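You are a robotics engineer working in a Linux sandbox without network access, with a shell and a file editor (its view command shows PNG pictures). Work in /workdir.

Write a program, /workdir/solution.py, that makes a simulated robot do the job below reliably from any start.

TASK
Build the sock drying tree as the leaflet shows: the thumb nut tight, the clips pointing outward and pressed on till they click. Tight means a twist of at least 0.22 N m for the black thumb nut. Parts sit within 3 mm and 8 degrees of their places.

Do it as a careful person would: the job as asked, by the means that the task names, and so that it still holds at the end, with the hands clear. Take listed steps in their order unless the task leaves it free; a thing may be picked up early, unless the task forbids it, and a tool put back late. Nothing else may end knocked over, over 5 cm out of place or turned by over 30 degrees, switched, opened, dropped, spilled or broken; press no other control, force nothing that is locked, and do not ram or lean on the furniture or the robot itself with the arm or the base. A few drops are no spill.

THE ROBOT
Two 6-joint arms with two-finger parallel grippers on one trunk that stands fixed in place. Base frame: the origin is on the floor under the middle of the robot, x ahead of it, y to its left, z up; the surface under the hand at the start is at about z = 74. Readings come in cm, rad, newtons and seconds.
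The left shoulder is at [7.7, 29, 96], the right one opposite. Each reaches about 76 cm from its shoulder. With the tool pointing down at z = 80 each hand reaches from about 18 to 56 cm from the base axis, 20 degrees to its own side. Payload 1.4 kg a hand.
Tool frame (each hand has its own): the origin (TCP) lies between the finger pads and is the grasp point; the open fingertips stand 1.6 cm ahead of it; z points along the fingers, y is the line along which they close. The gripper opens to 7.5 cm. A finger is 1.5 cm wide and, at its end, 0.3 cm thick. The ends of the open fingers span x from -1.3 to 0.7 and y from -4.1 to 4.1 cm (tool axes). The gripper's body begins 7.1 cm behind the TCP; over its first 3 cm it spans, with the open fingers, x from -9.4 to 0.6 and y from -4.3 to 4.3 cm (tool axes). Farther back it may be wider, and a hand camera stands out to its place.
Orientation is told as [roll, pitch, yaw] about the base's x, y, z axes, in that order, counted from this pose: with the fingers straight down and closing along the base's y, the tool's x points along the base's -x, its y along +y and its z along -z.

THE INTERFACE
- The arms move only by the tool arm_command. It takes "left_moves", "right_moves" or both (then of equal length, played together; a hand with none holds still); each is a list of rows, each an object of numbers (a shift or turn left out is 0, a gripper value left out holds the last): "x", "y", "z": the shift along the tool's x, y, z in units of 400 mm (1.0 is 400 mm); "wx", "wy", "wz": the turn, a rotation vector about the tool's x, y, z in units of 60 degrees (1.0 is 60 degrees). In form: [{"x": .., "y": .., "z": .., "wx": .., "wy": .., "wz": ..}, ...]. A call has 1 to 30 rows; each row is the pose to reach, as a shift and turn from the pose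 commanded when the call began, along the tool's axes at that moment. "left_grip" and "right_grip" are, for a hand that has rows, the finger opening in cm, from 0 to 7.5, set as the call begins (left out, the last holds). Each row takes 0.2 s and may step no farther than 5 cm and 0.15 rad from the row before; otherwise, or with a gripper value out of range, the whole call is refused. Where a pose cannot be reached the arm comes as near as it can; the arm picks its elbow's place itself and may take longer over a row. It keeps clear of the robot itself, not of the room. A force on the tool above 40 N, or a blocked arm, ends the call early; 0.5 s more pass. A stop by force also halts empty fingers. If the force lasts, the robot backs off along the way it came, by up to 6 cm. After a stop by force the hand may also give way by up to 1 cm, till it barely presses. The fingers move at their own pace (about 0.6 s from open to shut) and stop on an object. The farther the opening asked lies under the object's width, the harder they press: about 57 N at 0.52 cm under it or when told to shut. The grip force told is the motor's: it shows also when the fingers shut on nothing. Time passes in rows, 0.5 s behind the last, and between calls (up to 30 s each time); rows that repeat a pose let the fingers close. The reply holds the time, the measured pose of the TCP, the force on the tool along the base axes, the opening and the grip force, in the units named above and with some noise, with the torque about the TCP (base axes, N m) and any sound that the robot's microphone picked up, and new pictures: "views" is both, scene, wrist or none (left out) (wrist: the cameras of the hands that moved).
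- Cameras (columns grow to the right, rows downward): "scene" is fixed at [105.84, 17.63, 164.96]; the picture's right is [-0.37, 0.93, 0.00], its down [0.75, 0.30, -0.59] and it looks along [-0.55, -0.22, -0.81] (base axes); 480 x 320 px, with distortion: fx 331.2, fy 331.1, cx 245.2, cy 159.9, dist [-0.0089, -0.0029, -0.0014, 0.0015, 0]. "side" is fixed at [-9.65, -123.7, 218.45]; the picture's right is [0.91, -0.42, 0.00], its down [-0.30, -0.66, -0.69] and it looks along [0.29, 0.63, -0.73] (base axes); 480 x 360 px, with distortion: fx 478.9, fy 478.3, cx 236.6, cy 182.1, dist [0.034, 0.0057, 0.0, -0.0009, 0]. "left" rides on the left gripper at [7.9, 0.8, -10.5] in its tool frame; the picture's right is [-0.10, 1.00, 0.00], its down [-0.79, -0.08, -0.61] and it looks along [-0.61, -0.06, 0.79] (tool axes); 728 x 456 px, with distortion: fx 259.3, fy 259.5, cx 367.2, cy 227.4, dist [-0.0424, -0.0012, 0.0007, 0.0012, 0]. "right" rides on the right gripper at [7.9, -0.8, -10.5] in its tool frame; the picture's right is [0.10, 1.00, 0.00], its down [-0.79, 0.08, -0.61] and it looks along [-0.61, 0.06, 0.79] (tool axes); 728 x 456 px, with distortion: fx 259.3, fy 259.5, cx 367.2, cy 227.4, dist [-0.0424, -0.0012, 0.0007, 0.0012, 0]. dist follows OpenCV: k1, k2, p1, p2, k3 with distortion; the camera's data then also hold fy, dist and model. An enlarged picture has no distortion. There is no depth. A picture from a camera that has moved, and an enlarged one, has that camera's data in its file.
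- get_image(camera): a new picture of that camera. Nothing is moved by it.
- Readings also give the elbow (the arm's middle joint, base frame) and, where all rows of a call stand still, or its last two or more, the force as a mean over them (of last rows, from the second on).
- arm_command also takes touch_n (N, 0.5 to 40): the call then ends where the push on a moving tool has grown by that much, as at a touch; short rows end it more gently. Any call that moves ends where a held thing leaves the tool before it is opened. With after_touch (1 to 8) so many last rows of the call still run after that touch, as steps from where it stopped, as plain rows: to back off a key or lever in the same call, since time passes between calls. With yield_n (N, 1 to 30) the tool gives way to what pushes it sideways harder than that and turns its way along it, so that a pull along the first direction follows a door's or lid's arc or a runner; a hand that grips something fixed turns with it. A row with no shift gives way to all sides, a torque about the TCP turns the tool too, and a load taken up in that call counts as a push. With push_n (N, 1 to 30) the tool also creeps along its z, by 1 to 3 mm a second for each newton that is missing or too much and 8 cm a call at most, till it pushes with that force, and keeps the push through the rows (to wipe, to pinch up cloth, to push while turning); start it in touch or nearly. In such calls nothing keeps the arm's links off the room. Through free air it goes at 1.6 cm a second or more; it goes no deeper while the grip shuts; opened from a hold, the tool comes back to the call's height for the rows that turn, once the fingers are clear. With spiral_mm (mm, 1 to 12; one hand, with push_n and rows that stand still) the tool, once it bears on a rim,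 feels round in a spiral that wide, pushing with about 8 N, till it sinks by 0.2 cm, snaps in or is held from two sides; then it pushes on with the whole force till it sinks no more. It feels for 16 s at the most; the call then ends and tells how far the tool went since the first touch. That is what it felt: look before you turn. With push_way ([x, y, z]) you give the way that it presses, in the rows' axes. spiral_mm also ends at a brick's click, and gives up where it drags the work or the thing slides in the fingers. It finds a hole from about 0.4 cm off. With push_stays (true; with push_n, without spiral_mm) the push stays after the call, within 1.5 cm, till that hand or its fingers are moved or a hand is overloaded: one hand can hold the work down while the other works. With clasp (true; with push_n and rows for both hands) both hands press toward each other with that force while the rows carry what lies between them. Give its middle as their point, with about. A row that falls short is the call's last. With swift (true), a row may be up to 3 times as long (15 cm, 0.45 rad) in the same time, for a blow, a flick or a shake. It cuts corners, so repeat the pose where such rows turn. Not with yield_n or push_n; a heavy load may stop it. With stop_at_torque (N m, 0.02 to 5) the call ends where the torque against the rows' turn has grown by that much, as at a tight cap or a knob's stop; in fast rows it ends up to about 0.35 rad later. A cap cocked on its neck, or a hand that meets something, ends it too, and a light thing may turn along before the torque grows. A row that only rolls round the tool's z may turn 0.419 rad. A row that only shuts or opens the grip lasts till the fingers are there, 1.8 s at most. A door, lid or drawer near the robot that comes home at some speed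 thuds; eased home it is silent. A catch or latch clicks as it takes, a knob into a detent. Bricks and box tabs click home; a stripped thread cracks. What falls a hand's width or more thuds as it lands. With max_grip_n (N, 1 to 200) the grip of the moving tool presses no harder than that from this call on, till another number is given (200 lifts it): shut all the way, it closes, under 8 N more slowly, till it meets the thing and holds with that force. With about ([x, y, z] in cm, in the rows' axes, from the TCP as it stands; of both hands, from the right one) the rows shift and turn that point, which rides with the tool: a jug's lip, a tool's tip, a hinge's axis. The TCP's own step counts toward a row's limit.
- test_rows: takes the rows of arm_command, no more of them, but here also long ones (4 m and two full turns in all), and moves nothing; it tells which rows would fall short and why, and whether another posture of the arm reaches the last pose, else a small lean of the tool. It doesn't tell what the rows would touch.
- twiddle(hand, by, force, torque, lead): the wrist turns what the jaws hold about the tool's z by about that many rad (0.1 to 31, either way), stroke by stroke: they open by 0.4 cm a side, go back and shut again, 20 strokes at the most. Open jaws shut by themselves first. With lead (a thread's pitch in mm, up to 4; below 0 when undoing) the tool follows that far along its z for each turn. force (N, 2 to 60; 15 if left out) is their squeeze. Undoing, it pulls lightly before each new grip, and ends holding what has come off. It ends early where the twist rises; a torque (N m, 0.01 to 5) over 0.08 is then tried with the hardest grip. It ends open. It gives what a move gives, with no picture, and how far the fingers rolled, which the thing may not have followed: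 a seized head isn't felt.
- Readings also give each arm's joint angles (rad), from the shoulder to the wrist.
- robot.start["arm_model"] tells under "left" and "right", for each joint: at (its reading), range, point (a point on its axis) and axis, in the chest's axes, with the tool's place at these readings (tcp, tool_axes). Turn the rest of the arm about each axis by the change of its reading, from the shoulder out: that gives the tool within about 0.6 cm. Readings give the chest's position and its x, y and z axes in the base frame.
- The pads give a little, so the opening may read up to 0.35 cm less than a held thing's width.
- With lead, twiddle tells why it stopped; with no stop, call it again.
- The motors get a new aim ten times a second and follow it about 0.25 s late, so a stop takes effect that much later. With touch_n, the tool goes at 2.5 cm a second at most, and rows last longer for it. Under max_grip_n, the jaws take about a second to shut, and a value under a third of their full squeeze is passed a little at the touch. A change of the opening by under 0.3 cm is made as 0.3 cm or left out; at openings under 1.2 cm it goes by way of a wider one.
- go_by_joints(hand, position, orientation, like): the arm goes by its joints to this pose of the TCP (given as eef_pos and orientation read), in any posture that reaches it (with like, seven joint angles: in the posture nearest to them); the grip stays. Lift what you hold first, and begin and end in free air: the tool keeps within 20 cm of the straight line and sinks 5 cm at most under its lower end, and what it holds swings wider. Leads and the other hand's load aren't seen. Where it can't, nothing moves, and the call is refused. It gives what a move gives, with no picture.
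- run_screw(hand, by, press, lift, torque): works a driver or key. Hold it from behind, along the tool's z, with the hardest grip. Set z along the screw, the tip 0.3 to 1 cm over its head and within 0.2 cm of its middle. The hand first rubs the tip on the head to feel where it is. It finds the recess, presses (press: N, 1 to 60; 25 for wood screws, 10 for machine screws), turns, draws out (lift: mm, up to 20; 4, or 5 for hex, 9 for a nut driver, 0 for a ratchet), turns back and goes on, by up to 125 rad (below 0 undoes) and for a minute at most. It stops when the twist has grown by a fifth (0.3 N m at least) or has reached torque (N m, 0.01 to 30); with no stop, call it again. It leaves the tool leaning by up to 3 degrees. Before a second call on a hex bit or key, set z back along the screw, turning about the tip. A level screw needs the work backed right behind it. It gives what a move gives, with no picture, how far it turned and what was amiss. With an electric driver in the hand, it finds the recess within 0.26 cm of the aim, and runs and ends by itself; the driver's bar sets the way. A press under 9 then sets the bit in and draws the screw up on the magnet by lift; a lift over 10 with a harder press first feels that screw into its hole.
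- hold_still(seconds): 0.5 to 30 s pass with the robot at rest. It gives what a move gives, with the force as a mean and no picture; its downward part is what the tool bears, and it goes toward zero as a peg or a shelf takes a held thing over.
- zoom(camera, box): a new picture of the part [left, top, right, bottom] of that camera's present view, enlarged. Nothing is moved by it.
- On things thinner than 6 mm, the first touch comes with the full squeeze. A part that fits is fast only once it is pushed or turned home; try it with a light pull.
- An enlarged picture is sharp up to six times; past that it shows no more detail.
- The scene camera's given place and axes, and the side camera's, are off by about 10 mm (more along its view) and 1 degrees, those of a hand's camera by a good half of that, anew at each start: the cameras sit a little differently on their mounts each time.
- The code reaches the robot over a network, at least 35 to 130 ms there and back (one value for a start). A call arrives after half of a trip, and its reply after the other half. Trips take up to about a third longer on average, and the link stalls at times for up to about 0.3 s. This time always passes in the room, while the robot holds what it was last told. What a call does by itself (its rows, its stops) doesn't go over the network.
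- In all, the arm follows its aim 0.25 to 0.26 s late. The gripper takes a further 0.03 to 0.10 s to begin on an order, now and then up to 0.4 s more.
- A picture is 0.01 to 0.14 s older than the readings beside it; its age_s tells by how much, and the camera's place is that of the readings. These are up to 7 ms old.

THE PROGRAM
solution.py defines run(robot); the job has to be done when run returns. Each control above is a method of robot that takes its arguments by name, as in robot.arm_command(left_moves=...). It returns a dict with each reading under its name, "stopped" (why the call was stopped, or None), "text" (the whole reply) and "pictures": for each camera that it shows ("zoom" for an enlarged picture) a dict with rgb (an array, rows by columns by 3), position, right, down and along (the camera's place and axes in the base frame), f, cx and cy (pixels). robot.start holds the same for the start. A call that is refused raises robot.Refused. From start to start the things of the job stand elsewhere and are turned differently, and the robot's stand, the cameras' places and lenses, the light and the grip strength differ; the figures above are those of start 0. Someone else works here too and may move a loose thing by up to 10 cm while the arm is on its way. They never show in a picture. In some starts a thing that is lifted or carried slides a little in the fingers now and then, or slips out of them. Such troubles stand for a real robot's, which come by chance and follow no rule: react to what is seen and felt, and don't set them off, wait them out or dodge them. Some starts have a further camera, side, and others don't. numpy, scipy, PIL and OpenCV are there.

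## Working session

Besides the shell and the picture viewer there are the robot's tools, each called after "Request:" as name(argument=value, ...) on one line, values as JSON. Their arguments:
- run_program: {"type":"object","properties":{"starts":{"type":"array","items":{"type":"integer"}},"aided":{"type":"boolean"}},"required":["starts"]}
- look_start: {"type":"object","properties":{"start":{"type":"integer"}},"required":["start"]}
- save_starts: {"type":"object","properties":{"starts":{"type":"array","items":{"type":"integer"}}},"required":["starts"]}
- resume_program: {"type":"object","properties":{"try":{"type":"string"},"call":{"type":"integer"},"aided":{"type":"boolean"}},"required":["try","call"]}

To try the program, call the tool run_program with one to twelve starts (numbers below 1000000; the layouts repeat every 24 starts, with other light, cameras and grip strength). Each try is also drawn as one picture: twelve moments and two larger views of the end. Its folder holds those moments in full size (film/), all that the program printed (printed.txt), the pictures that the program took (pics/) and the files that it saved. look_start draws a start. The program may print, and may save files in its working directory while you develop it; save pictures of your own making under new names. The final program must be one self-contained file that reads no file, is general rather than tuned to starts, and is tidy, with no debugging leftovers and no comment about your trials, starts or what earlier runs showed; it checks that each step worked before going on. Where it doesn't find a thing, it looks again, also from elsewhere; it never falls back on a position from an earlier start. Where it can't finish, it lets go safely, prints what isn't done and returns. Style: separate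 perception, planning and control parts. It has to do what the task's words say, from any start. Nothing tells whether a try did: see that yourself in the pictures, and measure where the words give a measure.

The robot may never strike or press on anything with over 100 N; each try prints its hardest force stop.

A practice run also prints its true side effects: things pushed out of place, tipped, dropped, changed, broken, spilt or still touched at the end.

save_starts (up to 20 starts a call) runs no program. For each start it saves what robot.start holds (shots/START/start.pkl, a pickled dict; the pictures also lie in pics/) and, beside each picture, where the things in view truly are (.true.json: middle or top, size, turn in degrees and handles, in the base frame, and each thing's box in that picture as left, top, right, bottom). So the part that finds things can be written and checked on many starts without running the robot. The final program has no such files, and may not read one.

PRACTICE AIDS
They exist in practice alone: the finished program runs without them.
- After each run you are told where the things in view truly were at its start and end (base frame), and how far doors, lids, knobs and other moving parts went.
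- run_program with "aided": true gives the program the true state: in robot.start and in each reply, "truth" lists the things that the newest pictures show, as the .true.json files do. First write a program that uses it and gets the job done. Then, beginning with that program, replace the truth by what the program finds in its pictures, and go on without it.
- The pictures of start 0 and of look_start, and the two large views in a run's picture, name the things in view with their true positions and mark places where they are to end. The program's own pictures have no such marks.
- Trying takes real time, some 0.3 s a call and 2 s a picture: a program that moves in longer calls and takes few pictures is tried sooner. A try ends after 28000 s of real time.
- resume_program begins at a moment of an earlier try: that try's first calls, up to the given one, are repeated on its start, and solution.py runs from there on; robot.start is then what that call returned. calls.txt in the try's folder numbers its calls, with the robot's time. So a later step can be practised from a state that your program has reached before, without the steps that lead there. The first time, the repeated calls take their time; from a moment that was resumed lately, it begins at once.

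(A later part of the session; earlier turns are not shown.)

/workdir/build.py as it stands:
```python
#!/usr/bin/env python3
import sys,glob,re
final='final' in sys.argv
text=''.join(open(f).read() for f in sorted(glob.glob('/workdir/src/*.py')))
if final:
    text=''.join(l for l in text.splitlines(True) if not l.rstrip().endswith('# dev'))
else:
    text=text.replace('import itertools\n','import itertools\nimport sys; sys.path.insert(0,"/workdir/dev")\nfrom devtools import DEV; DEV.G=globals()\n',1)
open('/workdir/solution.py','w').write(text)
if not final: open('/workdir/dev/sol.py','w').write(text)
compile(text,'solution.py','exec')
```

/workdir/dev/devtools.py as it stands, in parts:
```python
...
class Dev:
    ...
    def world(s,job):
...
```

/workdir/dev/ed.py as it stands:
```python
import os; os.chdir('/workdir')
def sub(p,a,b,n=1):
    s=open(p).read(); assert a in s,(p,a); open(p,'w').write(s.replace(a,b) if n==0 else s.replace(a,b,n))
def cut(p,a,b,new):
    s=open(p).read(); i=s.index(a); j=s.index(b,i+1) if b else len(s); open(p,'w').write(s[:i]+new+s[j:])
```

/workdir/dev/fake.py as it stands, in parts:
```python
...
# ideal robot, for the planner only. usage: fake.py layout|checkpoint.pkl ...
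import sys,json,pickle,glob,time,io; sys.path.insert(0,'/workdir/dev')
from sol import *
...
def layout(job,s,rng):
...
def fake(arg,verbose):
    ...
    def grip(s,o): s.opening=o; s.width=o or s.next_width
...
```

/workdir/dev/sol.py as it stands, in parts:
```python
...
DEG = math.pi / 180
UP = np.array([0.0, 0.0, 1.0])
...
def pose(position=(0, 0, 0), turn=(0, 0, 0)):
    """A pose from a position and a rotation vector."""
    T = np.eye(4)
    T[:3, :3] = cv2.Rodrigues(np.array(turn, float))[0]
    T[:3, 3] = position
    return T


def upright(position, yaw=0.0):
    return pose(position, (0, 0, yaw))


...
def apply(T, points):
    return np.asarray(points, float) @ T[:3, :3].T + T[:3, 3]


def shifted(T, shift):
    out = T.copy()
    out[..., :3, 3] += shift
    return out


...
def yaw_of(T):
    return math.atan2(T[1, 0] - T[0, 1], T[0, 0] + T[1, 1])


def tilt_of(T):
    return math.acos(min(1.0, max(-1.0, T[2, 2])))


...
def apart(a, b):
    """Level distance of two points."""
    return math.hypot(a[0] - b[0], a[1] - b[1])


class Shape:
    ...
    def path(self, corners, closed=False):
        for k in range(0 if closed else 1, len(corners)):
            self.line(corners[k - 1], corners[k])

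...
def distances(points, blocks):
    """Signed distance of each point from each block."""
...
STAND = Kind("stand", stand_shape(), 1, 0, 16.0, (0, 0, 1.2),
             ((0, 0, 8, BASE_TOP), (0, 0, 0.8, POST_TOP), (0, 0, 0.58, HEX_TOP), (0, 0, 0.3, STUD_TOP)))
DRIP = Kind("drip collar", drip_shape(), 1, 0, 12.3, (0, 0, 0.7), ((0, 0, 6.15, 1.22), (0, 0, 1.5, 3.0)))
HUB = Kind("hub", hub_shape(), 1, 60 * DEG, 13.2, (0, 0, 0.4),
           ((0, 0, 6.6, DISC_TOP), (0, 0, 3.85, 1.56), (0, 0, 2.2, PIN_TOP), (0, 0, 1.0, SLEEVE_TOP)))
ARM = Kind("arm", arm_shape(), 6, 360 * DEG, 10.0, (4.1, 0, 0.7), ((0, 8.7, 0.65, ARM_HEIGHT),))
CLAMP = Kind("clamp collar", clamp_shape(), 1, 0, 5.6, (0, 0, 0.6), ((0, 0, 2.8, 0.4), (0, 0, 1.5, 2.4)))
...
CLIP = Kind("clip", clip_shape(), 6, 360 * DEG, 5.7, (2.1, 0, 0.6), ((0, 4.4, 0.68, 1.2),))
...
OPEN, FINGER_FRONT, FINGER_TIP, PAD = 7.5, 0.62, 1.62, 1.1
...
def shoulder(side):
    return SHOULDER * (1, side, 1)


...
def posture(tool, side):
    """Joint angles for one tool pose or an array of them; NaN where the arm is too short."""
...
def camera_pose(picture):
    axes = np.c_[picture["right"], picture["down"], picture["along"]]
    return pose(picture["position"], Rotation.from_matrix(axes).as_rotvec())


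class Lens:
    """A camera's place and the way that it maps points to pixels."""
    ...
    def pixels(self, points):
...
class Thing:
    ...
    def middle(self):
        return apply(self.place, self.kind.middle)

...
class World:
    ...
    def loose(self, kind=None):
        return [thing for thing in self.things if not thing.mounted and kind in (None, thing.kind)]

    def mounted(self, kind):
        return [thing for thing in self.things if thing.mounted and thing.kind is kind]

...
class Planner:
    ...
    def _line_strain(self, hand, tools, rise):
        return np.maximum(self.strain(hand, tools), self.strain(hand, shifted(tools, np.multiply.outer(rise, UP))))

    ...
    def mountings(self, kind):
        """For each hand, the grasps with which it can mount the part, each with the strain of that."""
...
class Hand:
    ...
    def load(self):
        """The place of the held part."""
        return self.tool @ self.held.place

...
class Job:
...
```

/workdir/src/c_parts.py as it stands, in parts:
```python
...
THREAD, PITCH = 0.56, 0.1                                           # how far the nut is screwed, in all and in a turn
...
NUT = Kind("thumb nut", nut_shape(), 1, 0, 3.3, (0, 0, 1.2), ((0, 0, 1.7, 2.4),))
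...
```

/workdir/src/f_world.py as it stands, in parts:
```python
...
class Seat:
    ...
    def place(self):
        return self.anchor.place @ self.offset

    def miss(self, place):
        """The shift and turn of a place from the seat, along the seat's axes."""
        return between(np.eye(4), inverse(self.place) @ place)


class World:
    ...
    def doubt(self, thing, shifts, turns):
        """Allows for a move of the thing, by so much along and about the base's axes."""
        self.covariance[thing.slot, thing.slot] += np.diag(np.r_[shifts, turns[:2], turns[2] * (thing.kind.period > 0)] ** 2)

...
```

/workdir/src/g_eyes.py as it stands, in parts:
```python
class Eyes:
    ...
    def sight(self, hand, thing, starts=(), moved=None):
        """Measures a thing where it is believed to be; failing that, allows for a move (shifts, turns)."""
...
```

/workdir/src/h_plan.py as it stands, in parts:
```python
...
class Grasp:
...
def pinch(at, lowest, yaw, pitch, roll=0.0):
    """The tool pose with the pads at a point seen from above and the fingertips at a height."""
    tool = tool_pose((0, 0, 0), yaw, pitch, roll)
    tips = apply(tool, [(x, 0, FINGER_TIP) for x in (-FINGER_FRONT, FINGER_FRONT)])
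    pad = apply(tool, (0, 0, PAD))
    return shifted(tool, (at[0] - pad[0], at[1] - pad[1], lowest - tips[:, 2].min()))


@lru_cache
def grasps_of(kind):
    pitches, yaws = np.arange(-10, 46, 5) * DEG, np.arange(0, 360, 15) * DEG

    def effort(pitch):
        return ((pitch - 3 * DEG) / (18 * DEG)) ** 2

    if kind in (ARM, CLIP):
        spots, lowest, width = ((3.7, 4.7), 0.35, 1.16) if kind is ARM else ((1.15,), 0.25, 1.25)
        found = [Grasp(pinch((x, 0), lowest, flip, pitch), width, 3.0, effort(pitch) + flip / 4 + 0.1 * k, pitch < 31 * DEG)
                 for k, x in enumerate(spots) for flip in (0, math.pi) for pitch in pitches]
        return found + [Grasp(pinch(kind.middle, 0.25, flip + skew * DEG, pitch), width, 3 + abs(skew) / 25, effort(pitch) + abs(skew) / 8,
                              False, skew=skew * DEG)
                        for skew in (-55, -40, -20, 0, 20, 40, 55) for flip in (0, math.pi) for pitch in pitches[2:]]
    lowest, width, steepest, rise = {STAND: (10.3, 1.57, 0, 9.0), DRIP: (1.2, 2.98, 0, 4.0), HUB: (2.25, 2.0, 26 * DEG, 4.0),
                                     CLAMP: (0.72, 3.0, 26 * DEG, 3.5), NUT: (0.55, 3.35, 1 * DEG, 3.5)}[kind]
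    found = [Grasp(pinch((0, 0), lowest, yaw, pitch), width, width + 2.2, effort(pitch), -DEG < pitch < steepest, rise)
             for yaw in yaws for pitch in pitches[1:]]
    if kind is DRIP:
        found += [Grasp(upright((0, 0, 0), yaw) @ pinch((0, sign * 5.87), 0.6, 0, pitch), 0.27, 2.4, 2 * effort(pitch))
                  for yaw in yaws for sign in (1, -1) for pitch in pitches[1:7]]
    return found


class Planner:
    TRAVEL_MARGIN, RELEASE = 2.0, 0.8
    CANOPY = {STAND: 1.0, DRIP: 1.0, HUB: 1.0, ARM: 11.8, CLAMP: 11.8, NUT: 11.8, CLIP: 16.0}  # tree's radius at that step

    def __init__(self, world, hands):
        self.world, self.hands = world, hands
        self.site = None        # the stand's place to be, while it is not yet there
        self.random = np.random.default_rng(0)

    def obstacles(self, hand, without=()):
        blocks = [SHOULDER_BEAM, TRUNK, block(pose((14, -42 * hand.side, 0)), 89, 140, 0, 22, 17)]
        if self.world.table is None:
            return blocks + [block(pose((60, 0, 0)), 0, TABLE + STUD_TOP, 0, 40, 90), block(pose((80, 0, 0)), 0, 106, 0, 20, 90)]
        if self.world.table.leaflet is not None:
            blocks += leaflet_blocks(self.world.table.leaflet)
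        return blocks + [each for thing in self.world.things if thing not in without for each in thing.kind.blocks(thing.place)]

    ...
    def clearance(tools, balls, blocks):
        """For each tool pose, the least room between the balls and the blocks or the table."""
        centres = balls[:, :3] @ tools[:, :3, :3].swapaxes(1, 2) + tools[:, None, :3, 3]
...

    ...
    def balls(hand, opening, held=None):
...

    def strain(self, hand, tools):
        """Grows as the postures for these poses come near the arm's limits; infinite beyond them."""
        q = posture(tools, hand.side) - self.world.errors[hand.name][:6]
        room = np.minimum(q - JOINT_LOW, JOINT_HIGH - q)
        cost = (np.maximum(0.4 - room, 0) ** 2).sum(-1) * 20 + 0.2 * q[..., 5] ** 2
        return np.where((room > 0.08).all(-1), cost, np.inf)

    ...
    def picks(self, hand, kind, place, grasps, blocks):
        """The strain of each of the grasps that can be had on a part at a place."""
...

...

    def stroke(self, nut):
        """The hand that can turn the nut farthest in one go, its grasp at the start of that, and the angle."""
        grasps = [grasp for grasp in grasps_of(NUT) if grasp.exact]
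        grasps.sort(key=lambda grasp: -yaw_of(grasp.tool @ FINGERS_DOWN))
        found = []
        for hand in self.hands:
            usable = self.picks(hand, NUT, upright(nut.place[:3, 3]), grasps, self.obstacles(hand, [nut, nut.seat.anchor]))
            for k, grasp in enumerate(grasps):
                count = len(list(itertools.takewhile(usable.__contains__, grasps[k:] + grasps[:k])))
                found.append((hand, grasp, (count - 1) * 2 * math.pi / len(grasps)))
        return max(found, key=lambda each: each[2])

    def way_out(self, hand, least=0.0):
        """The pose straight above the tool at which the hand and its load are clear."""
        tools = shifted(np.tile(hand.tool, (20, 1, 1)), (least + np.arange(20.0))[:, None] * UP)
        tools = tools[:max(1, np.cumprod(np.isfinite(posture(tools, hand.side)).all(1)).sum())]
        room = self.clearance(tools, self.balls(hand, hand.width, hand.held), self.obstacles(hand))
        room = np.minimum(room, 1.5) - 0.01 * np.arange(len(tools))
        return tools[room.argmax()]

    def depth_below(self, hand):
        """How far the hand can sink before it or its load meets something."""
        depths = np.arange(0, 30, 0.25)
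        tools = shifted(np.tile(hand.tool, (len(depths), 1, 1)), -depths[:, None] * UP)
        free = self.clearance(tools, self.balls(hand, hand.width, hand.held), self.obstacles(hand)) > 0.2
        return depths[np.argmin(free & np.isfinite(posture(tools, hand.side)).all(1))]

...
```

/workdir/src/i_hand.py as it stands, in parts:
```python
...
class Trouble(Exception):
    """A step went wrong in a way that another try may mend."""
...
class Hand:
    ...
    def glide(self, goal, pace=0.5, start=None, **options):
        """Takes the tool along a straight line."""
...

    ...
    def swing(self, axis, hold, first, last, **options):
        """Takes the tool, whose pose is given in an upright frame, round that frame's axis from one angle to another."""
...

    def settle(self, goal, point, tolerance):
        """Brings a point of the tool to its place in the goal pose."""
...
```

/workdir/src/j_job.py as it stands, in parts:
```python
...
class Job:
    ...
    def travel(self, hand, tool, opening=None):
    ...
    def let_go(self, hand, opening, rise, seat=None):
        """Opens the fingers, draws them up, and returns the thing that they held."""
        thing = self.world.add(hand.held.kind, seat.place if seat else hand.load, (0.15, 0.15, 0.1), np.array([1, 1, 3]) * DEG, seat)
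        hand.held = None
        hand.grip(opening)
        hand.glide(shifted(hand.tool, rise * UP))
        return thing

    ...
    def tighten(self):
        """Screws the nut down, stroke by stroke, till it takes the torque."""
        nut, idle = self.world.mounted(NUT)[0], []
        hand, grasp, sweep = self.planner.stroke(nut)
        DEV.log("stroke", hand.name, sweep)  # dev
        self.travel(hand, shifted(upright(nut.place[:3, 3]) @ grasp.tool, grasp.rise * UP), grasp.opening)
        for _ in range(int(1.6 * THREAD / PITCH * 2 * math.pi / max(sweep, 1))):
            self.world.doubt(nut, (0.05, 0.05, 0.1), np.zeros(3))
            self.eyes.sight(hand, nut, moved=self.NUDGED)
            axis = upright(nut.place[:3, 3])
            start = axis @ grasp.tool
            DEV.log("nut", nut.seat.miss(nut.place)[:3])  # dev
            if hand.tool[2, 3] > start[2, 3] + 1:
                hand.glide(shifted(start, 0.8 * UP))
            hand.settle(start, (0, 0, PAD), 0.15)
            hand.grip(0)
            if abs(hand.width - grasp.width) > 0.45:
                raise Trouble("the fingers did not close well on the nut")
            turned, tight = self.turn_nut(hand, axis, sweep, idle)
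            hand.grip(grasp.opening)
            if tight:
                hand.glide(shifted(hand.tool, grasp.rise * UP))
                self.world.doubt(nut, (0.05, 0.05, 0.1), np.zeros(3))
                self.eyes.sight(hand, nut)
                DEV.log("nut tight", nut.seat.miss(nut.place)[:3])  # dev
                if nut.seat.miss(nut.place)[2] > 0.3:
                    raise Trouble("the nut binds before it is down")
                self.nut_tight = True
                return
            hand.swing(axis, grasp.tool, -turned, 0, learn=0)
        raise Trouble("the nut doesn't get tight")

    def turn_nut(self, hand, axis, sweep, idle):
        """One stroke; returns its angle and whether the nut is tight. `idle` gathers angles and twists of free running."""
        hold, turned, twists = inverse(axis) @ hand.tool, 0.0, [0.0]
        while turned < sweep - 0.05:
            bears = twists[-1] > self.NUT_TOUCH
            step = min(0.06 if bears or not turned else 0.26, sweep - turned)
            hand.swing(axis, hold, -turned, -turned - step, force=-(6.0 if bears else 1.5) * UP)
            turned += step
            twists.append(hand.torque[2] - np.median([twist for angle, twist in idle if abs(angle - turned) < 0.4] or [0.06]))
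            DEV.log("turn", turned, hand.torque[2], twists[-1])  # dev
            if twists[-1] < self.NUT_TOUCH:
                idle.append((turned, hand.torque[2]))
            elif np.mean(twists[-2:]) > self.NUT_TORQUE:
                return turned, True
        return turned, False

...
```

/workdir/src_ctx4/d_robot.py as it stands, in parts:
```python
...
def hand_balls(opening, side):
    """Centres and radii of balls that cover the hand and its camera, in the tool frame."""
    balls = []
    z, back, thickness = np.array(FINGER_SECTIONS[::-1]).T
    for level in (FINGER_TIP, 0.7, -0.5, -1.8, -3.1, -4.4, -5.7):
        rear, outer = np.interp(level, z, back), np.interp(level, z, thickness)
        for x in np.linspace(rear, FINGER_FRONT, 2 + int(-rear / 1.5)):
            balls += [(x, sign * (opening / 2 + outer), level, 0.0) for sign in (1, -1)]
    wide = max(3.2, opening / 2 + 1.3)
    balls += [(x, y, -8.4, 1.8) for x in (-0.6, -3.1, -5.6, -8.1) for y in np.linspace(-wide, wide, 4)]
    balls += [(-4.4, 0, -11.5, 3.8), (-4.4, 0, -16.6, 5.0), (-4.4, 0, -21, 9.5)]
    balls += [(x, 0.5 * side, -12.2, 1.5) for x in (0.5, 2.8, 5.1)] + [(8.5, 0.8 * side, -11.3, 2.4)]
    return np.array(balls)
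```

```bash
cd /workdir && cat > /tmp/e2.py <<'EOF'
import sys; sys.path.insert(0,'/workdir/dev')
from ed import *
P='src/h_plan.py'
cut(P,'    def stroke(self, nut):','    def way_out','''    def stroke(self, nut):
        """The hand that can turn the nut farthest in one go, its grasp at the start of that, and the angle."""
        grasps, axis, found = [grasp for grasp in grasps_of(NUT) if grasp.exact], upright(nut.place[:3, 3]), []
        angles = np.arange(0, 230, 10) * DEG
        turned = np.array([axis @ upright((0, 0, 0), -angle) for angle in angles])
        for hand in self.hands:
            blocks = self.obstacles(hand, [nut, nut.seat.anchor])
            for grasp in self.picks(hand, NUT, axis, grasps, blocks):
                tools = turned @ grasp.tool
                free = (self.strain(hand, tools) < 3) & (self.clearance(tools, self.balls(hand, grasp.opening), blocks) > 0.3)
                found.append((hand, grasp, angles[max(np.cumprod(free).sum() - 1, 0)]))
        return max(found, key=lambda each: each[2], default=(None, None, 0))

''')
J='src/j_job.py'
cut(J,'        DEV.log("stroke"','    def turn_nut','''        DEV.log("stroke", hand.name, sweep)  # dev
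        if sweep < 0.5:
            raise Trouble("neither hand can turn the nut")
        self.travel(hand, shifted(upright(nut.place[:3, 3]) @ grasp.tool, grasp.rise * UP), grasp.opening)
        axis = self.sight_nut(hand, nut)
        hand.glide(shifted(axis @ grasp.tool, 0.8 * UP))
        for _ in range(math.ceil(1.6 * THREAD / PITCH * 2 * math.pi / sweep)):
            hand.settle(axis @ grasp.tool, (0, 0, PAD), 0.15)
            hand.grip(0)
            if abs(hand.width - grasp.width) > 0.45:
                raise Trouble("the fingers did not close well on the nut")
            turned, tight = self.turn_nut(hand, axis, sweep, idle)
            hand.grip(grasp.opening)
            hand.swing(axis, grasp.tool, -turned, 0, learn=0)
            axis = self.sight_nut(hand, nut)
            if tight and nut.seat.miss(nut.place)[2] > 0.3:
                raise Trouble("the nut binds before it is down")
            if tight:
                self.nut_tight = True
                return hand.glide(shifted(hand.tool, grasp.rise * UP))
        raise Trouble("the nut doesn't get tight")

    def sight_nut(self, hand, nut):
        self.world.doubt(nut, (0.05, 0.05, 0.1), np.zeros(3))
        self.eyes.sight(hand, nut, moved=self.NUDGED)
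        DEV.log("nut", nut.seat.miss(nut.place)[:3])  # dev
        return upright(nut.place[:3, 3])

''')
EOF
python3 /tmp/e2.py && ./build.py && (python3 dev/fake.py 0 1 2 3 4 5 6 7 8 9 10 11 > /tmp/f1.txt 2>&1 & python3 dev/fake.py 12 13 14 15 16 17 18 19 20 21 22 23 > /tmp/f2.txt 2>&1; wait; cat /tmp/f1.txt /tmp/f2.txt | cut -c1-330)
```

```text
0 mounted 17 picks 26 staged ['clip', 'arm', 'arm', 'clip', 'clip', 'arm', 'arm', 'clip', 'clip'] maxcost 7.6 cpu 15 []
1 mounted 17 picks 24 staged ['clip', 'thum', 'arm', 'arm', 'clam', 'arm', 'clip'] maxcost 14.2 cpu 14 []
2 mounted 17 picks 23 staged ['arm', 'arm', 'arm', 'clip', 'clip', 'clip'] maxcost 4.0 cpu 13 []
3 mounted 8 picks 11 staged ['clip', 'clip', 'clip'] maxcost 3.6 cpu 9 ["('TROUBLE', Trouble('no hand can bring the arm to its place'), ['build', 'advance'])"]
4 mounted 8 picks 13 staged ['clip', 'clip', 'arm', 'clip', 'arm'] maxcost 4.3 cpu 10 ["('TROUBLE', Trouble('no hand can bring the arm to its place'), ['build', 'advance'])"]
5 mounted 17 picks 25 staged ['hub', 'arm', 'drip', 'arm', 'arm', 'arm', 'clip', 'clip'] maxcost 11.1 cpu 14 []
6 mounted 17 picks 22 staged ['clip', 'clip', 'clip', 'clip', 'arm'] maxcost 6.5 cpu 11 []
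7 mounted 17 picks 25 staged ['thum', 'arm', 'clip', 'clip', 'clip', 'arm', 'arm', 'clip'] maxcost 9.3 cpu 14 []
8 mounted 17 picks 22 staged ['arm', 'arm', 'clip', 'arm', 'clip'] maxcost 6.1 cpu 11 []
9 mounted 17 picks 23 staged ['arm', 'arm', 'clip', 'arm', 'arm', 'clip'] maxcost 7.6 cpu 14 []
10 mounted 17 picks 23 staged ['clam', 'arm', 'arm', 'arm', 'arm', 'clip'] maxcost 9.2 cpu 13 []
11 mounted 17 picks 23 staged ['clip', 'arm', 'clip', 'arm', 'clip', 'clip'] maxcost 11.0 cpu 12 []
12 mounted 17 picks 23 staged ['arm', 'arm', 'clip', 'clip', 'arm', 'arm'] maxcost 7.0 cpu 16 []
13 mounted 17 picks 24 staged ['clip', 'arm', 'clip', 'drip', 'arm', 'arm', 'clip'] maxcost 9.0 cpu 15 []
14 mounted 17 picks 26 staged ['arm', 'clip', 'clip', 'arm', 'drip', 'arm', 'arm', 'clip', 'clip'] maxcost 8.6 cpu 16 []
15 mounted 17 picks 25 staged ['clip', 'arm', 'clip', 'clip', 'arm', 'clam', 'clip', 'clip'] maxcost 12.1 cpu 14 []
16 mounted 17 picks 24 staged ['clip', 'thum', 'arm', 'clip', 'clip', 'clam', 'clip'] maxcost 11.9 cpu 14 []
17 mounted 17 picks 23 staged ['arm', 'arm', 'arm', 'clip', 'clip', 'clip'] maxcost 5.8 cpu 13 ["('LIMIT', array([ 0.68,  1.09,  0.35,  1.43, -0.05,  0.19]))"]
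18 mounted 17 picks 24 staged ['clip', 'arm', 'arm', 'arm', 'arm', 'thum', 'clip'] maxcost 7.9 cpu 14 []
19 mounted 17 picks 26 staged ['arm', 'arm', 'arm', 'arm', 'drip', 'arm', 'clam', 'clip', 'clip'] maxcost 9.1 cpu 16 []
20 mounted 16 picks 20 staged ['clip', 'clip', 'arm', 'arm'] maxcost 11.3 cpu 10 ["('TROUBLE', Trouble('no hand can bring the clip to its place'), ['build', 'advance'])"]
21 mounted 9 picks 14 staged ['clip', 'clip', 'clip', 'clip', 'clip'] maxcost 8.6 cpu 11 ["('TROUBLE', Trouble('no hand can bring the clamp collar to its place'), ['build', 'advance'])"]
22 mounted 8 picks 14 staged ['arm', 'clip', 'clip', 'clip', 'arm', 'arm'] maxcost 7.2 cpu 10 ["('TROUBLE', Trouble('no hand can bring the arm to its place'), ['build', 'advance'])"]
23 mounted 17 picks 24 staged ['arm', 'clip', 'arm', 'clip', 'arm', 'clip', 'clip'] maxcost 8.6 cpu 12 []
```

```bash
cd /workdir && cat > /tmp/inv.py <<'EOF'
import sys; sys.path.insert(0,'/workdir/dev')
import fake
from sol import *
jobs=[]
oi=Job.__init__
def init(s,r): oi(s,r); jobs.append(s)
Job.__init__=init
for a,kind in (('3',ARM),('4',ARM),('22',ARM),('20',CLIP),('21',CLAMP)):
    fake.fake(a,False); job=jobs[-1]; pl=job.planner
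    t=job.world.loose(kind)[0]; L=job.world.table.leaflet
    print(' thing',t.middle,yaw_of(t.place)/DEG,'leaflet',L[:3,3],yaw_of(L)/DEG,'stand',job.world.mounted(STAND)[0].middle)
    print(' mountings',{h.name:len(o) for h,o in pl.mountings(kind).items()})
    for h in job.hands:
        G=grasps_of(kind); st=pl._line_strain(h,t.place@np.array([g.tool for g in G]),[g.rise for g in G])
        print('  ',h.name,'dist',round(apart(t.middle,shoulder(h.side)),1),'reach',np.isfinite(st).sum(),'free',len(pl.picks(h,kind,t.place,G,pl.obstacles(h,[t]))))
        B=np.array(pl.obstacles(h,[t]))
        for g,s in zip(G,st):
            if s<np.inf and np.isfinite(st).sum()<25:
                b=pl.balls(h,g.opening); c=apply(t.place@g.tool,b[:,:3]); d=distances(c,B)-b[:,3:]; i,j=np.unravel_index(d.argmin(),d.shape)
                print('      pitch',round(180-tilt_of(g.tool)/DEG),'skew',round(g.skew/DEG),'room %.2f'%d.min(),'ball',b[i],'block',j,len(B))
EOF
python3 /tmp/inv.py 2>&1 | cut -c1-200
```

```text
3 mounted 8 picks 11 staged ['clip', 'clip', 'clip'] maxcost 3.6 cpu 9 ["('TROUBLE', Trouble('no hand can bring the arm to its place'), ['build', 'advance'])"]
 thing [20.36 -2.86 74.7 ] -44.0 leaflet [ 68.   -13.13  74.  ] -13.159474670195014 stand [35.6 -3.  75.2]
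 mountings {'left': 18, 'right': 18}
   left dist 35.9 reach 102 free 0
   right dist 30.7 reach 126 free 0
4 mounted 8 picks 13 staged ['clip', 'clip', 'arm', 'clip', 'arm'] maxcost 4.3 cpu 10 ["('TROUBLE', Trouble('no hand can bring the arm to its place'), ['build', 'advance'])"]
 thing [20.62 28.   74.7 ] 97.0 leaflet [78.    5.79 74.  ] 0.5663776407180804 stand [35.6 -3.  75.2]
 mountings {'left': 36, 'right': 18}
   left dist 14.8 reach 95 free 0
   right dist 59.8 reach 27 free 0
22 mounted 8 picks 14 staged ['arm', 'clip', 'clip', 'clip', 'arm', 'arm'] maxcost 7.2 cpu 10 ["('TROUBLE', Trouble('no hand can bring the arm to its place'), ['build', 'advance'])"]
 thing [71.69 32.6  74.7 ] 87.0 leaflet [67.   -1.94 74.  ] -15.035231031245859 stand [35.6  -2.99 75.2 ]
 mountings {'left': 10, 'right': 13}
   left dist 65.7 reach 0 free 0
   right dist 90.7 reach 0 free 0
20 mounted 16 picks 20 staged ['clip', 'clip', 'arm', 'arm'] maxcost 11.3 cpu 10 ["('TROUBLE', Trouble('no hand can bring the clip to its place'), ['build', 'advance'])"]
 thing [ 74.58 -33.76  74.6 ] 140.0 leaflet [ 80.   -10.02  74.  ] -1.942664509852893 stand [35.6  -3.01 75.2 ]
 mountings {'left': 17, 'right': 9}
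   left dist 93.6 reach 0 free 0
   right dist 68.7 reach 0 free 0
21 mounted 9 picks 14 staged ['clip', 'clip', 'clip', 'clip', 'clip'] maxcost 8.6 cpu 11 ["('TROUBLE', Trouble('no hand can bring the clamp collar to its place'), ['build', 'advance'])"]
 thing [20.9 31.4 74.6] 172.0 leaflet [61.   4.1 74. ] 5.292351478548401 stand [35.6 -3.  75.2]
 mountings {'left': 120, 'right': 144}
   left dist 15.0 reach 112 free 0
   right dist 63.2 reach 13 free 0
      pitch 45 skew 0 room -8.37 ball [ -4.4   0.  -21.    9.5] block 2 28
      pitch 40 skew 0 room -7.36 ball [ -4.4   0.  -21.    9.5] block 2 28
      pitch 45 skew 0 room -6.04 ball [ -4.4   0.  -21.    9.5] block 2 28
      pitch 35 skew 0 room -7.55 ball [ -4.4   0.  -21.    9.5] block 2 28
      pitch 40 skew 0 room -5.93 ball [ -4.4   0.  -21.    9.5] block 2 28
      pitch 45 skew 0 room -4.38 ball [ -4.4   0.  -21.    9.5] block 2 28
      pitch 35 skew 0 room -6.92 ball [ -4.4   0.  -21.    9.5] block 2 28
      pitch 40 skew 0 room -5.17 ball [ -4.4   0.  -21.    9.5] block 2 28
      pitch 45 skew 0 room -3.92 ball [ -4.4   0.  -21.    9.5] block 0 28
      pitch 40 skew 0 room -5.15 ball [ -4.4   0.  -21.    9.5] block 2 28
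      pitch 45 skew 0 room -3.48 ball [ -4.4   0.  -21.    9.5] block 2 28
      pitch 40 skew 0 room -5.85 ball [ -4.4   0.  -21.    9.5] block 2 28
      pitch 45 skew 0 room -4.30 ball [ -4.4   0.  -21.    9.5] block 2 28
```

```bash
cd /workdir && python3 - <<'EOF'
import sys; sys.path.insert(0,'/workdir/dev')
from sol import *
place=upright((71.69,32.6,74),87*DEG)@pose((-4.1,0,0))
for g in grasps_of(ARM):
    if abs(g.skew)>.9 and tilt_of(g.tool)<141*DEG:
        T=place@g.tool
        print(round(g.skew/DEG),round(180-tilt_of(g.tool)/DEG),T[:3,3],T[:3,2],posture(T,1),posture(shifted(T,3.5*UP),1))
EOF
grep -n "" runs/021_start0/calls.txt | head -3; python3 - <<'EOF'
import pickle
s=pickle.load(open('/workdir/shots/0/start.pkl','rb'))
print(s['arm_model']['left'])
EOF
```

```text
-55 40 [71.09 32.23 75.89] [ 0.55  0.34 -0.77] [-0.03   nan   nan   nan  0.36 -0.47] [-0.03   nan   nan   nan  0.36 -0.47]
-55 45 [71.03 32.19 75.83] [ 0.6   0.37 -0.71] [-0.04  1.42  0.54  0.5   0.41 -0.45] [-0.04  1.37  0.5   0.58  0.41 -0.45]
-55 40 [72.29 32.97 75.89] [-0.55 -0.34 -0.77] [ 0.09   nan   nan   nan -0.29  2.78] [ 0.09   nan   nan   nan -0.29  2.78]
-55 45 [72.35 33.01 75.83] [-0.6  -0.37 -0.71] [ 0.1    nan   nan   nan -0.32  2.81] [ 0.1    nan   nan   nan -0.32  2.81]
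55 40 [72.25 32.16 75.89] [-0.51  0.4  -0.77] [-0.03   nan   nan   nan  0.39 -2.63] [-0.03   nan   nan   nan  0.39 -2.63]
55 45 [72.3  32.12 75.83] [-0.56  0.44 -0.71] [-0.04   nan   nan   nan  0.42 -2.67] [-0.04   nan   nan   nan  0.42 -2.67]
55 40 [71.13 33.04 75.89] [ 0.51 -0.4  -0.77] [ 0.13   nan   nan   nan -0.47  0.66] [ 0.13   nan   nan   nan -0.47  0.66]
55 45 [71.08 33.08 75.83] [ 0.56 -0.44 -0.71] [ 0.14   nan   nan   nan -0.54  0.64] [ 0.14   nan   nan   nan -0.54  0.64]
1:1 3.0 s arm_command
2:2 5.2 s arm_command
3:3 7.6 s arm_command
{'at': [0.54123, 0.26791, 0.0, 1.58197, 1.2877, 1.56224, 0.53861], 'range': [[-2.58309, 3.01942], [-1.53589, 2.05949], [0.0, 0.0], [0.03491, 3.05433], [-1.53589, 1.53589], [0.03491, 3.10669], [-2.05949, 2.05949]], 'point': [[6.0, 30.0, -4.09], [7.71, 28.97, 0.0], [7.71, 28.97, 0.0], [13.7, 25.37, 25.46], [35.31, 12.38, 24.48], [38.72, 10.33, 17.09], [35.33, 12.34, 13.55]], 'axis': [[0.0, 0.0, -1.0], [0.5152, 0.8571, 0.0], [0.0, 0.0, 0.0], [0.5152, 0.8571, 0.0], [0.5152, 0.8571, 0.0], [0.8571, -0.5152, 0.0041], [0.0009, 0.0094, 1.0]], 'slides': [False, False, False, False, False, False, False], 'tcp': [30.92, 12.22, 0.45], 'tool_axes': [[-1.0, 0.0026, 0.0009], [0.0026, 1.0, -0.0094], [-0.0009, -0.0094, -1.0]]}
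```

```bash
cd /workdir && cat > /tmp/e3.py <<'EOF'
import sys; sys.path.insert(0,'/workdir/dev')
from ed import *
P='src/h_plan.py'
cut(P,'@lru_cache\ndef grasps_of','class Planner','''@lru_cache
def grasps_of(kind):
    pitches, yaws, flips = np.arange(-35, 51, 5), np.arange(0, 360, 15) * DEG, (0, math.pi)

    def effort(pitch):
        return ((pitch - 3) / 18) ** 2

    if kind in (ARM, CLIP):
        spots, ends, lowest, width = ((3.7, 4.7), (1.6, 6.6), 0.35, 1.16) if kind is ARM else ((1.15,), (1.15, 3.2), 0.25, 1.25)
        found = [Grasp(pinch((x, 0), lowest, flip, pitch * DEG), width, 3.0, effort(pitch) + flip / 4 + 0.1 * k)
                 for k, x in enumerate(spots) for flip in flips for pitch in pitches if -10 <= pitch <= 30]
        return found + [Grasp(pinch((x, 0), 0.25, flip + skew * DEG, pitch * DEG), width, 3 + abs(skew) / 25,
                              effort(pitch) + abs(skew) / 8 + abs(x - kind.middle[0]) / 2, False, skew=skew * DEG)
                        for x in (kind.middle[0], *ends) for skew in (-55, -40, -20, 0, 20, 40, 55) for flip in flips for pitch in pitches]
    lowest, width, steepest, rise = {STAND: (10.3, 1.57, -1, 9.0), DRIP: (1.2, 2.98, -1, 4.0), HUB: (2.25, 2.0, 25, 4.0),
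                                     CLAMP: (0.72, 3.0, 25, 3.5), NUT: (0.55, 3.35, 0, 3.5)}[kind]
    found = [Grasp(pinch((0, 0), lowest, yaw, pitch * DEG), width, width + 2.2, effort(pitch), 0 <= pitch <= steepest, rise)
             for yaw in yaws for pitch in pitches]
    if kind is DRIP:
        found += [Grasp(upright((0, 0, 0), yaw) @ pinch((0, sign * 5.87), 0.6, 0, pitch * DEG), 0.27, 2.4, 2 * effort(pitch))
                  for yaw in yaws for sign in (1, -1) for pitch in pitches if -5 <= pitch <= 20]
    return found


''')
EOF
python3 /tmp/e3.py && ./build.py && cat > /tmp/reach.py <<'EOF'
import sys; sys.path.insert(0,'/workdir/dev')
import fake,pickle
from sol import *
rows=[]
for s in range(24):
    class R: start=pickle.load(open(f'/workdir/shots/{s}/start.pkl','rb'))
    job=Job(R); fake.layout(job,s,np.random.default_rng(s)); pl=job.planner
    for t in job.world.things:
        if t.kind is NUT: continue
        d=min(apart(t.middle,shoulder(x)) for x in (1,-1))
        if d<62 and t.middle[0]>25: continue
        best=[]
        for h in job.hands:
            p=pl.picks(h,t.kind,t.place,grasps_of(t.kind),pl.obstacles(h,[t])); best+=[(v+g.cost,round(180-tilt_of(g.tool)/DEG),round(g.skew/DEG)) for g,v in p.items()]
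        rows.append((round(d,1),s,t.kind.name,t.middle[:2],round(yaw_of(t.place)/DEG),len(best),np.array(min(best)) if best else None))
for r in sorted(rows,key=lambda r:r[0]): print(*r)
EOF
python3 /tmp/reach.py
```

```text
14.8 4 arm [20.62 28.  ] 97 24 [ 4.97 25.   20.  ]
15.0 21 clamp collar [20.9 31.4] 172 14 [ 2.48 25.    0.  ]
17.2 6 arm [22.87 26.69] -111 82 [ 1.18 15.    0.  ]
19.7 2 clip [ 23.55 -21.11] -61 145 [ 1.24 15.    0.  ]
19.7 4 clip [ 22.42 -19.04] -40 51 [ 2.54 25.    0.  ]
20.6 9 clip [ 21.76 -43.21] -69 100 [ 2.2 20.   0. ]
23.9 4 drip collar [ 24.5 -45.2] -142 290 [0.04 5.   0.  ]
24.7 8 clip [ 24.82 -13.94] -34 154 [ 2.96 15.    0.  ]
25.0 3 drip collar [ 24.2 -47.2] -178 318 [0.03 5.   0.  ]
26.6 3 clip [18.84  6.72] 50 0 None
30.7 3 arm [20.36 -2.86] -44 7 [  4.27  10.   -20.  ]
30.9 9 arm [24.6   5.27] 9 225 [ 1.76 20.    0.  ]
31.8 21 clip [24.9  -4.38] -171 109 [ 5.49  5.   40.  ]
32.3 2 clip [23.81 -3.  ] -95 257 [0.05 5.   0.  ]
35.2 4 arm [24.55  0.06] 137 176 [ 0.53 10.    0.  ]
62.1 19 drip collar [ 58.8 -62.7] 129 23 [ 3.22 35.    0.  ]
62.2 10 clip [ 64.93 -49.77] 43 23 [  8.03  45.   -20.  ]
62.2 19 arm [61.92 -2.74] -127 38 [ 4.26 40.    0.  ]
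62.7 4 arm [68.7  27.97] 10 36 [ 3.68 35.    0.  ]
63.0 5 arm [62.57 -2.25] 50 21 [  6.25  35.   -20.  ]
63.7 16 clip [ 68.15 -15.91] -60 0 None
64.5 7 clip [ 70.33 -24.77] 47 13 [  8.12  40.   -20.  ]
65.4 1 arm [71.33 32.19] -70 6 [12.31 45.   40.  ]
65.7 22 arm [71.69 32.6 ] 87 0 None
65.8 11 clip [ 71.78 -31.36] 146 11 [ 7.13 45.    0.  ]
66.0 14 arm [71.9  33.56] 168 12 [ 5.49 40.    0.  ]
66.1 14 drip collar [ 70.4 -45.1] -20 8 [ 5.5 45.   0. ]
66.4 20 arm [71.95 22.46] 137 9 [ 8.4 45.   0. ]
66.9 13 arm [72.9  30.87] 172 6 [ 5.62 40.    0.  ]
68.7 20 clip [ 74.58 -33.76] 140 0 None
```

```bash
cd /workdir && ls shots/3/pics; python3 - <<'EOF'
import cv2,json,glob,sys; sys.path.insert(0,'/workdir/dev')
from sol import *
import pickle
ims=[]
for s in (3,4):
    st=pickle.load(open(f'/workdir/shots/{s}/start.pkl','rb'))
    for cam in ('scene','side'):
        if cam not in st['pictures']: continue
        p=st['pictures'][cam]; L=Lens(p,camera_pose(p)); im=cv2.resize(p['rgb'][:,:,::-1],None,fx=2,fy=2,interpolation=cv2.INTER_CUBIC)
        for z in (83,89):
            c=L.pixels(np.array([(-6.7,-42,z),(17.3,-42,z),(17.3,42,z),(-6.7,42,z)],float))*2
            cv2.polylines(im,[c.astype(np.int32)],True,(0,255,255) if z==89 else (255,0,255),1)
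        ims.append(im[:640])
cv2.imwrite('v.png',np.vstack(ims[:2]))
EOF
```

```text
000_left.json
000_left.png
000_left.true.json
000_right.json
000_right.png
000_right.true.json
000_scene.json
000_scene.png
000_scene.true.json
000_side.json
000_side.png
000_side.true.json
```

View /workdir/v.png

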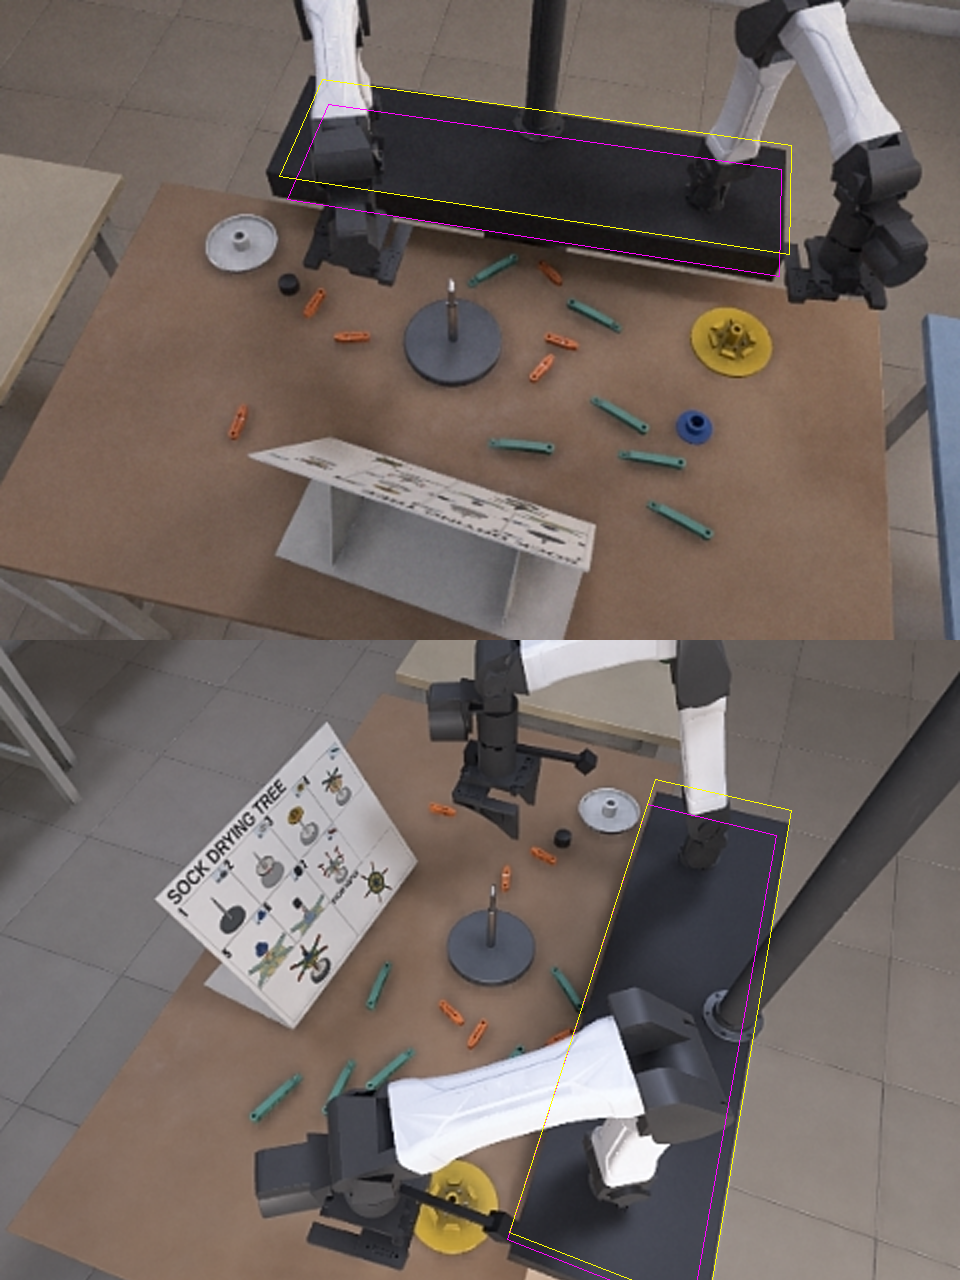

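```bash
cd /workdir && python3 - <<'EOF'
import sys; sys.path.insert(0,'/workdir/dev')
from ed import *
sub('src/h_plan.py','np.arange(-35, 51, 5)','np.arange(-45, 51, 5)')
sub('src/d_robot.py','[(8.5, 0.8 * side, -11.3, 2.4)]','[(8.5, 0.8 * side, -11.3, 2.2)]')
EOF
./build.py && python3 /tmp/reach.py | awk '$1<33 || $1>63'; (python3 dev/fake.py 0 1 2 3 4 5 6 7 8 9 10 11 > /tmp/f1.txt 2>&1 & python3 dev/fake.py 12 13 14 15 16 17 18 19 20 21 22 23 > /tmp/f2.txt 2>&1; wait; cat /tmp/f1.txt /tmp/f2.txt | cut -c1-330)
```

```text
14.8 4 arm [20.62 28.  ] 97 30 [ 4.97 25.   20.  ]
15.0 21 clamp collar [20.9 31.4] 172 31 [ 2.45 25.    0.  ]
17.2 6 arm [22.87 26.69] -111 92 [ 0.73 10.    0.  ]
19.7 2 clip [ 23.55 -21.11] -61 155 [ 0.8 10.   0. ]
19.7 4 clip [ 22.42 -19.04] -40 86 [ 2.32 20.    0.  ]
20.6 9 clip [ 21.76 -43.21] -69 143 [ 2.2 20.   0. ]
23.9 4 drip collar [ 24.5 -45.2] -142 323 [0.03 5.   0.  ]
24.7 8 clip [ 24.82 -13.94] -34 161 [ 2.96 15.    0.  ]
25.0 3 drip collar [ 24.2 -47.2] -178 352 [0.03 5.   0.  ]
26.6 3 clip [18.84  6.72] 50 0 None
30.7 3 arm [20.36 -2.86] -44 10 [  4.27  10.   -20.  ]
30.9 9 arm [24.6   5.27] 9 249 [1.57 5.   0.  ]
31.8 21 clip [24.9  -4.38] -171 117 [ 5.03  0.   40.  ]
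32.3 2 clip [23.81 -3.  ] -95 277 [0.05 5.   0.  ]
63.7 16 clip [ 68.15 -15.91] -60 0 None
64.5 7 clip [ 70.33 -24.77] 47 18 [  8.12  40.   -20.  ]
65.4 1 arm [71.33 32.19] -70 12 [11.86 50.   40.  ]
65.7 22 arm [71.69 32.6 ] 87 2 [ 13.73  50.   -55.  ]
65.8 11 clip [ 71.78 -31.36] 146 21 [ 7.04 50.    0.  ]
66.0 14 arm [71.9  33.56] 168 23 [ 5.49 40.    0.  ]
66.1 14 drip collar [ 70.4 -45.1] -20 8 [ 5.5 45.   0. ]
66.4 20 arm [71.95 22.46] 137 16 [ 8.14 50.    0.  ]
66.9 13 arm [72.9  30.87] 172 12 [ 5.62 40.    0.  ]
68.7 20 clip [ 74.58 -33.76] 140 0 None
0 mounted 17 picks 24 staged ['arm', 'arm', 'clip', 'arm', 'arm', 'clip', 'clip'] maxcost 7.7 cpu 13 []
1 mounted 17 picks 23 staged ['clip', 'arm', 'thum', 'arm', 'arm', 'clip'] maxcost 14.3 cpu 13 []
2 mounted 17 picks 22 staged ['arm', 'arm', 'clip', 'clip', 'clip'] maxcost 3.0 cpu 13 []
3 mounted 17 picks 22 staged ['clip', 'clip', 'arm', 'clip', 'clip'] maxcost 11.3 cpu 14 []
4 mounted 17 picks 25 staged ['clip', 'clip', 'arm', 'clip', 'arm', 'arm', 'thum', 'clip'] maxcost 6.4 cpu 14 []
5 mounted 17 picks 25 staged ['hub', 'arm', 'arm', 'drip', 'arm', 'arm', 'clip', 'clip'] maxcost 11.1 cpu 13 []
6 mounted 17 picks 22 staged ['clip', 'clip', 'clip', 'clip', 'arm'] maxcost 6.5 cpu 12 []
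7 mounted 17 picks 25 staged ['thum', 'arm', 'clip', 'clip', 'clip', 'arm', 'arm', 'clip'] maxcost 8.9 cpu 15 []
8 mounted 17 picks 22 staged ['arm', 'arm', 'clip', 'arm', 'clip'] maxcost 6.1 cpu 12 []
9 mounted 17 picks 23 staged ['arm', 'arm', 'arm', 'arm', 'clip', 'clip'] maxcost 4.6 cpu 15 []
10 mounted 17 picks 23 staged ['clam', 'arm', 'arm', 'arm', 'arm', 'clip'] maxcost 9.2 cpu 15 []
11 mounted 17 picks 23 staged ['clip', 'arm', 'clip', 'arm', 'clip', 'clip'] maxcost 10.2 cpu 13 []
12 mounted 17 picks 23 staged ['arm', 'arm', 'clip', 'clip', 'arm', 'arm'] maxcost 7.0 cpu 17 []
13 mounted 17 picks 24 staged ['clip', 'arm', 'clip', 'drip', 'arm', 'arm', 'clip'] maxcost 8.8 cpu 14 []
14 mounted 17 picks 26 staged ['arm', 'clip', 'clip', 'arm', 'drip', 'arm', 'arm', 'clip', 'clip'] maxcost 8.6 cpu 15 []
15 mounted 17 picks 24 staged ['clip', 'arm', 'clip', 'arm', 'clam', 'clip', 'clip'] maxcost 12.1 cpu 13 []
16 mounted 17 picks 23 staged ['clip', 'thum', 'arm', 'clip', 'clam', 'clip'] maxcost 11.9 cpu 13 []
17 mounted 17 picks 22 staged ['arm', 'arm', 'arm', 'clip', 'clip'] maxcost 4.5 cpu 13 ["('LIMIT', array([ 0.68,  1.09,  0.35,  1.43, -0.05,  0.19]))"]
18 mounted 17 picks 23 staged ['arm', 'arm', 'arm', 'arm', 'thum', 'clip'] maxcost 7.9 cpu 13 []
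19 mounted 17 picks 26 staged ['arm', 'arm', 'arm', 'arm', 'drip', 'arm', 'clam', 'clip', 'clip'] maxcost 9.1 cpu 15 []
20 mounted 17 picks 21 staged ['clip', 'arm', 'arm', 'clip'] maxcost 13.6 cpu 10 []
21 mounted 17 picks 23 staged ['clip', 'clip', 'clip', 'clip', 'clip', 'clam'] maxcost 7.6 cpu 16 []
22 mounted 17 picks 25 staged ['arm', 'clip', 'clip', 'clip', 'arm', 'arm', 'arm', 'thum'] maxcost 15.0 cpu 14 []
23 mounted 17 picks 23 staged ['arm', 'clip', 'arm', 'clip', 'clip', 'clip'] maxcost 8.6 cpu 13 []
```

```bash
cd /workdir && python3 dev/fake.py -v 17 | grep -B3 -A2 LIMIT | cut -c1-200 | head -30
```

```text
## put down clip [ 30.  -33.   74.6] -40.00000000000002
## grasp clip right [ 30.  -33.   74.6] cost 4.508220717074702 pitch 15.0 skew 0.0
## mount clip right [44.79  1.88 87.04] 27.99999999999996 strain 1.7621558914228568
## LIMIT [ 0.68  1.09  0.35  1.43 -0.05  0.19]
The sock drying tree is built.
17 mounted 17 picks 22 staged ['arm', 'arm', 'arm', 'clip', 'clip'] maxcost 4.5 cpu 17 ["('LIMIT', array([ 0.68,  1.09,  0.35,  1.43, -0.05,  0.19]))"]
```

```bash
cd /workdir && python3 - <<'EOF'
import sys; sys.path.insert(0,'/workdir/dev')
from ed import *
P='src/h_plan.py'
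cut(P,'    def way_out','    def depth_below','''    def way_out(self, hand, least=0.0):
        """The pose straight above the tool at which the hand and its load are clear, as far as the arm reaches."""
        heights = np.arange(0, 20, 0.5)
        tools = shifted(np.tile(hand.tool, (len(heights), 1, 1)), heights[:, None] * UP)
        count = 1 + np.cumprod(self.strain(hand, tools[1:], 0.0) < np.inf).sum()
        room = self.clearance(tools, self.balls(hand, hand.width, hand.held), self.obstacles(hand))
        return tools[(np.minimum(room, 1.5) + 2 * np.minimum(heights, least) - 0.01 * heights)[:count].argmax()]

''')
sub(P,'def strain(self, hand, tools):','def strain(self, hand, tools, reserve=0.08):')
sub(P,'(room > 0.08)','(room > reserve)')
sub('src/j_job.py','hand.glide(shifted(hand.tool, rise * UP))\n        return thing','hand.glide(self.planner.way_out(hand, rise))\n        return thing')
EOF
./build.py && python3 dev/fake.py 17 5
```

```text
17 mounted 17 picks 22 staged ['arm', 'arm', 'arm', 'clip', 'clip'] maxcost 4.5 cpu 16 []
5 mounted 17 picks 25 staged ['hub', 'arm', 'arm', 'drip', 'arm', 'arm', 'clip', 'clip'] maxcost 11.1 cpu 16 []
```

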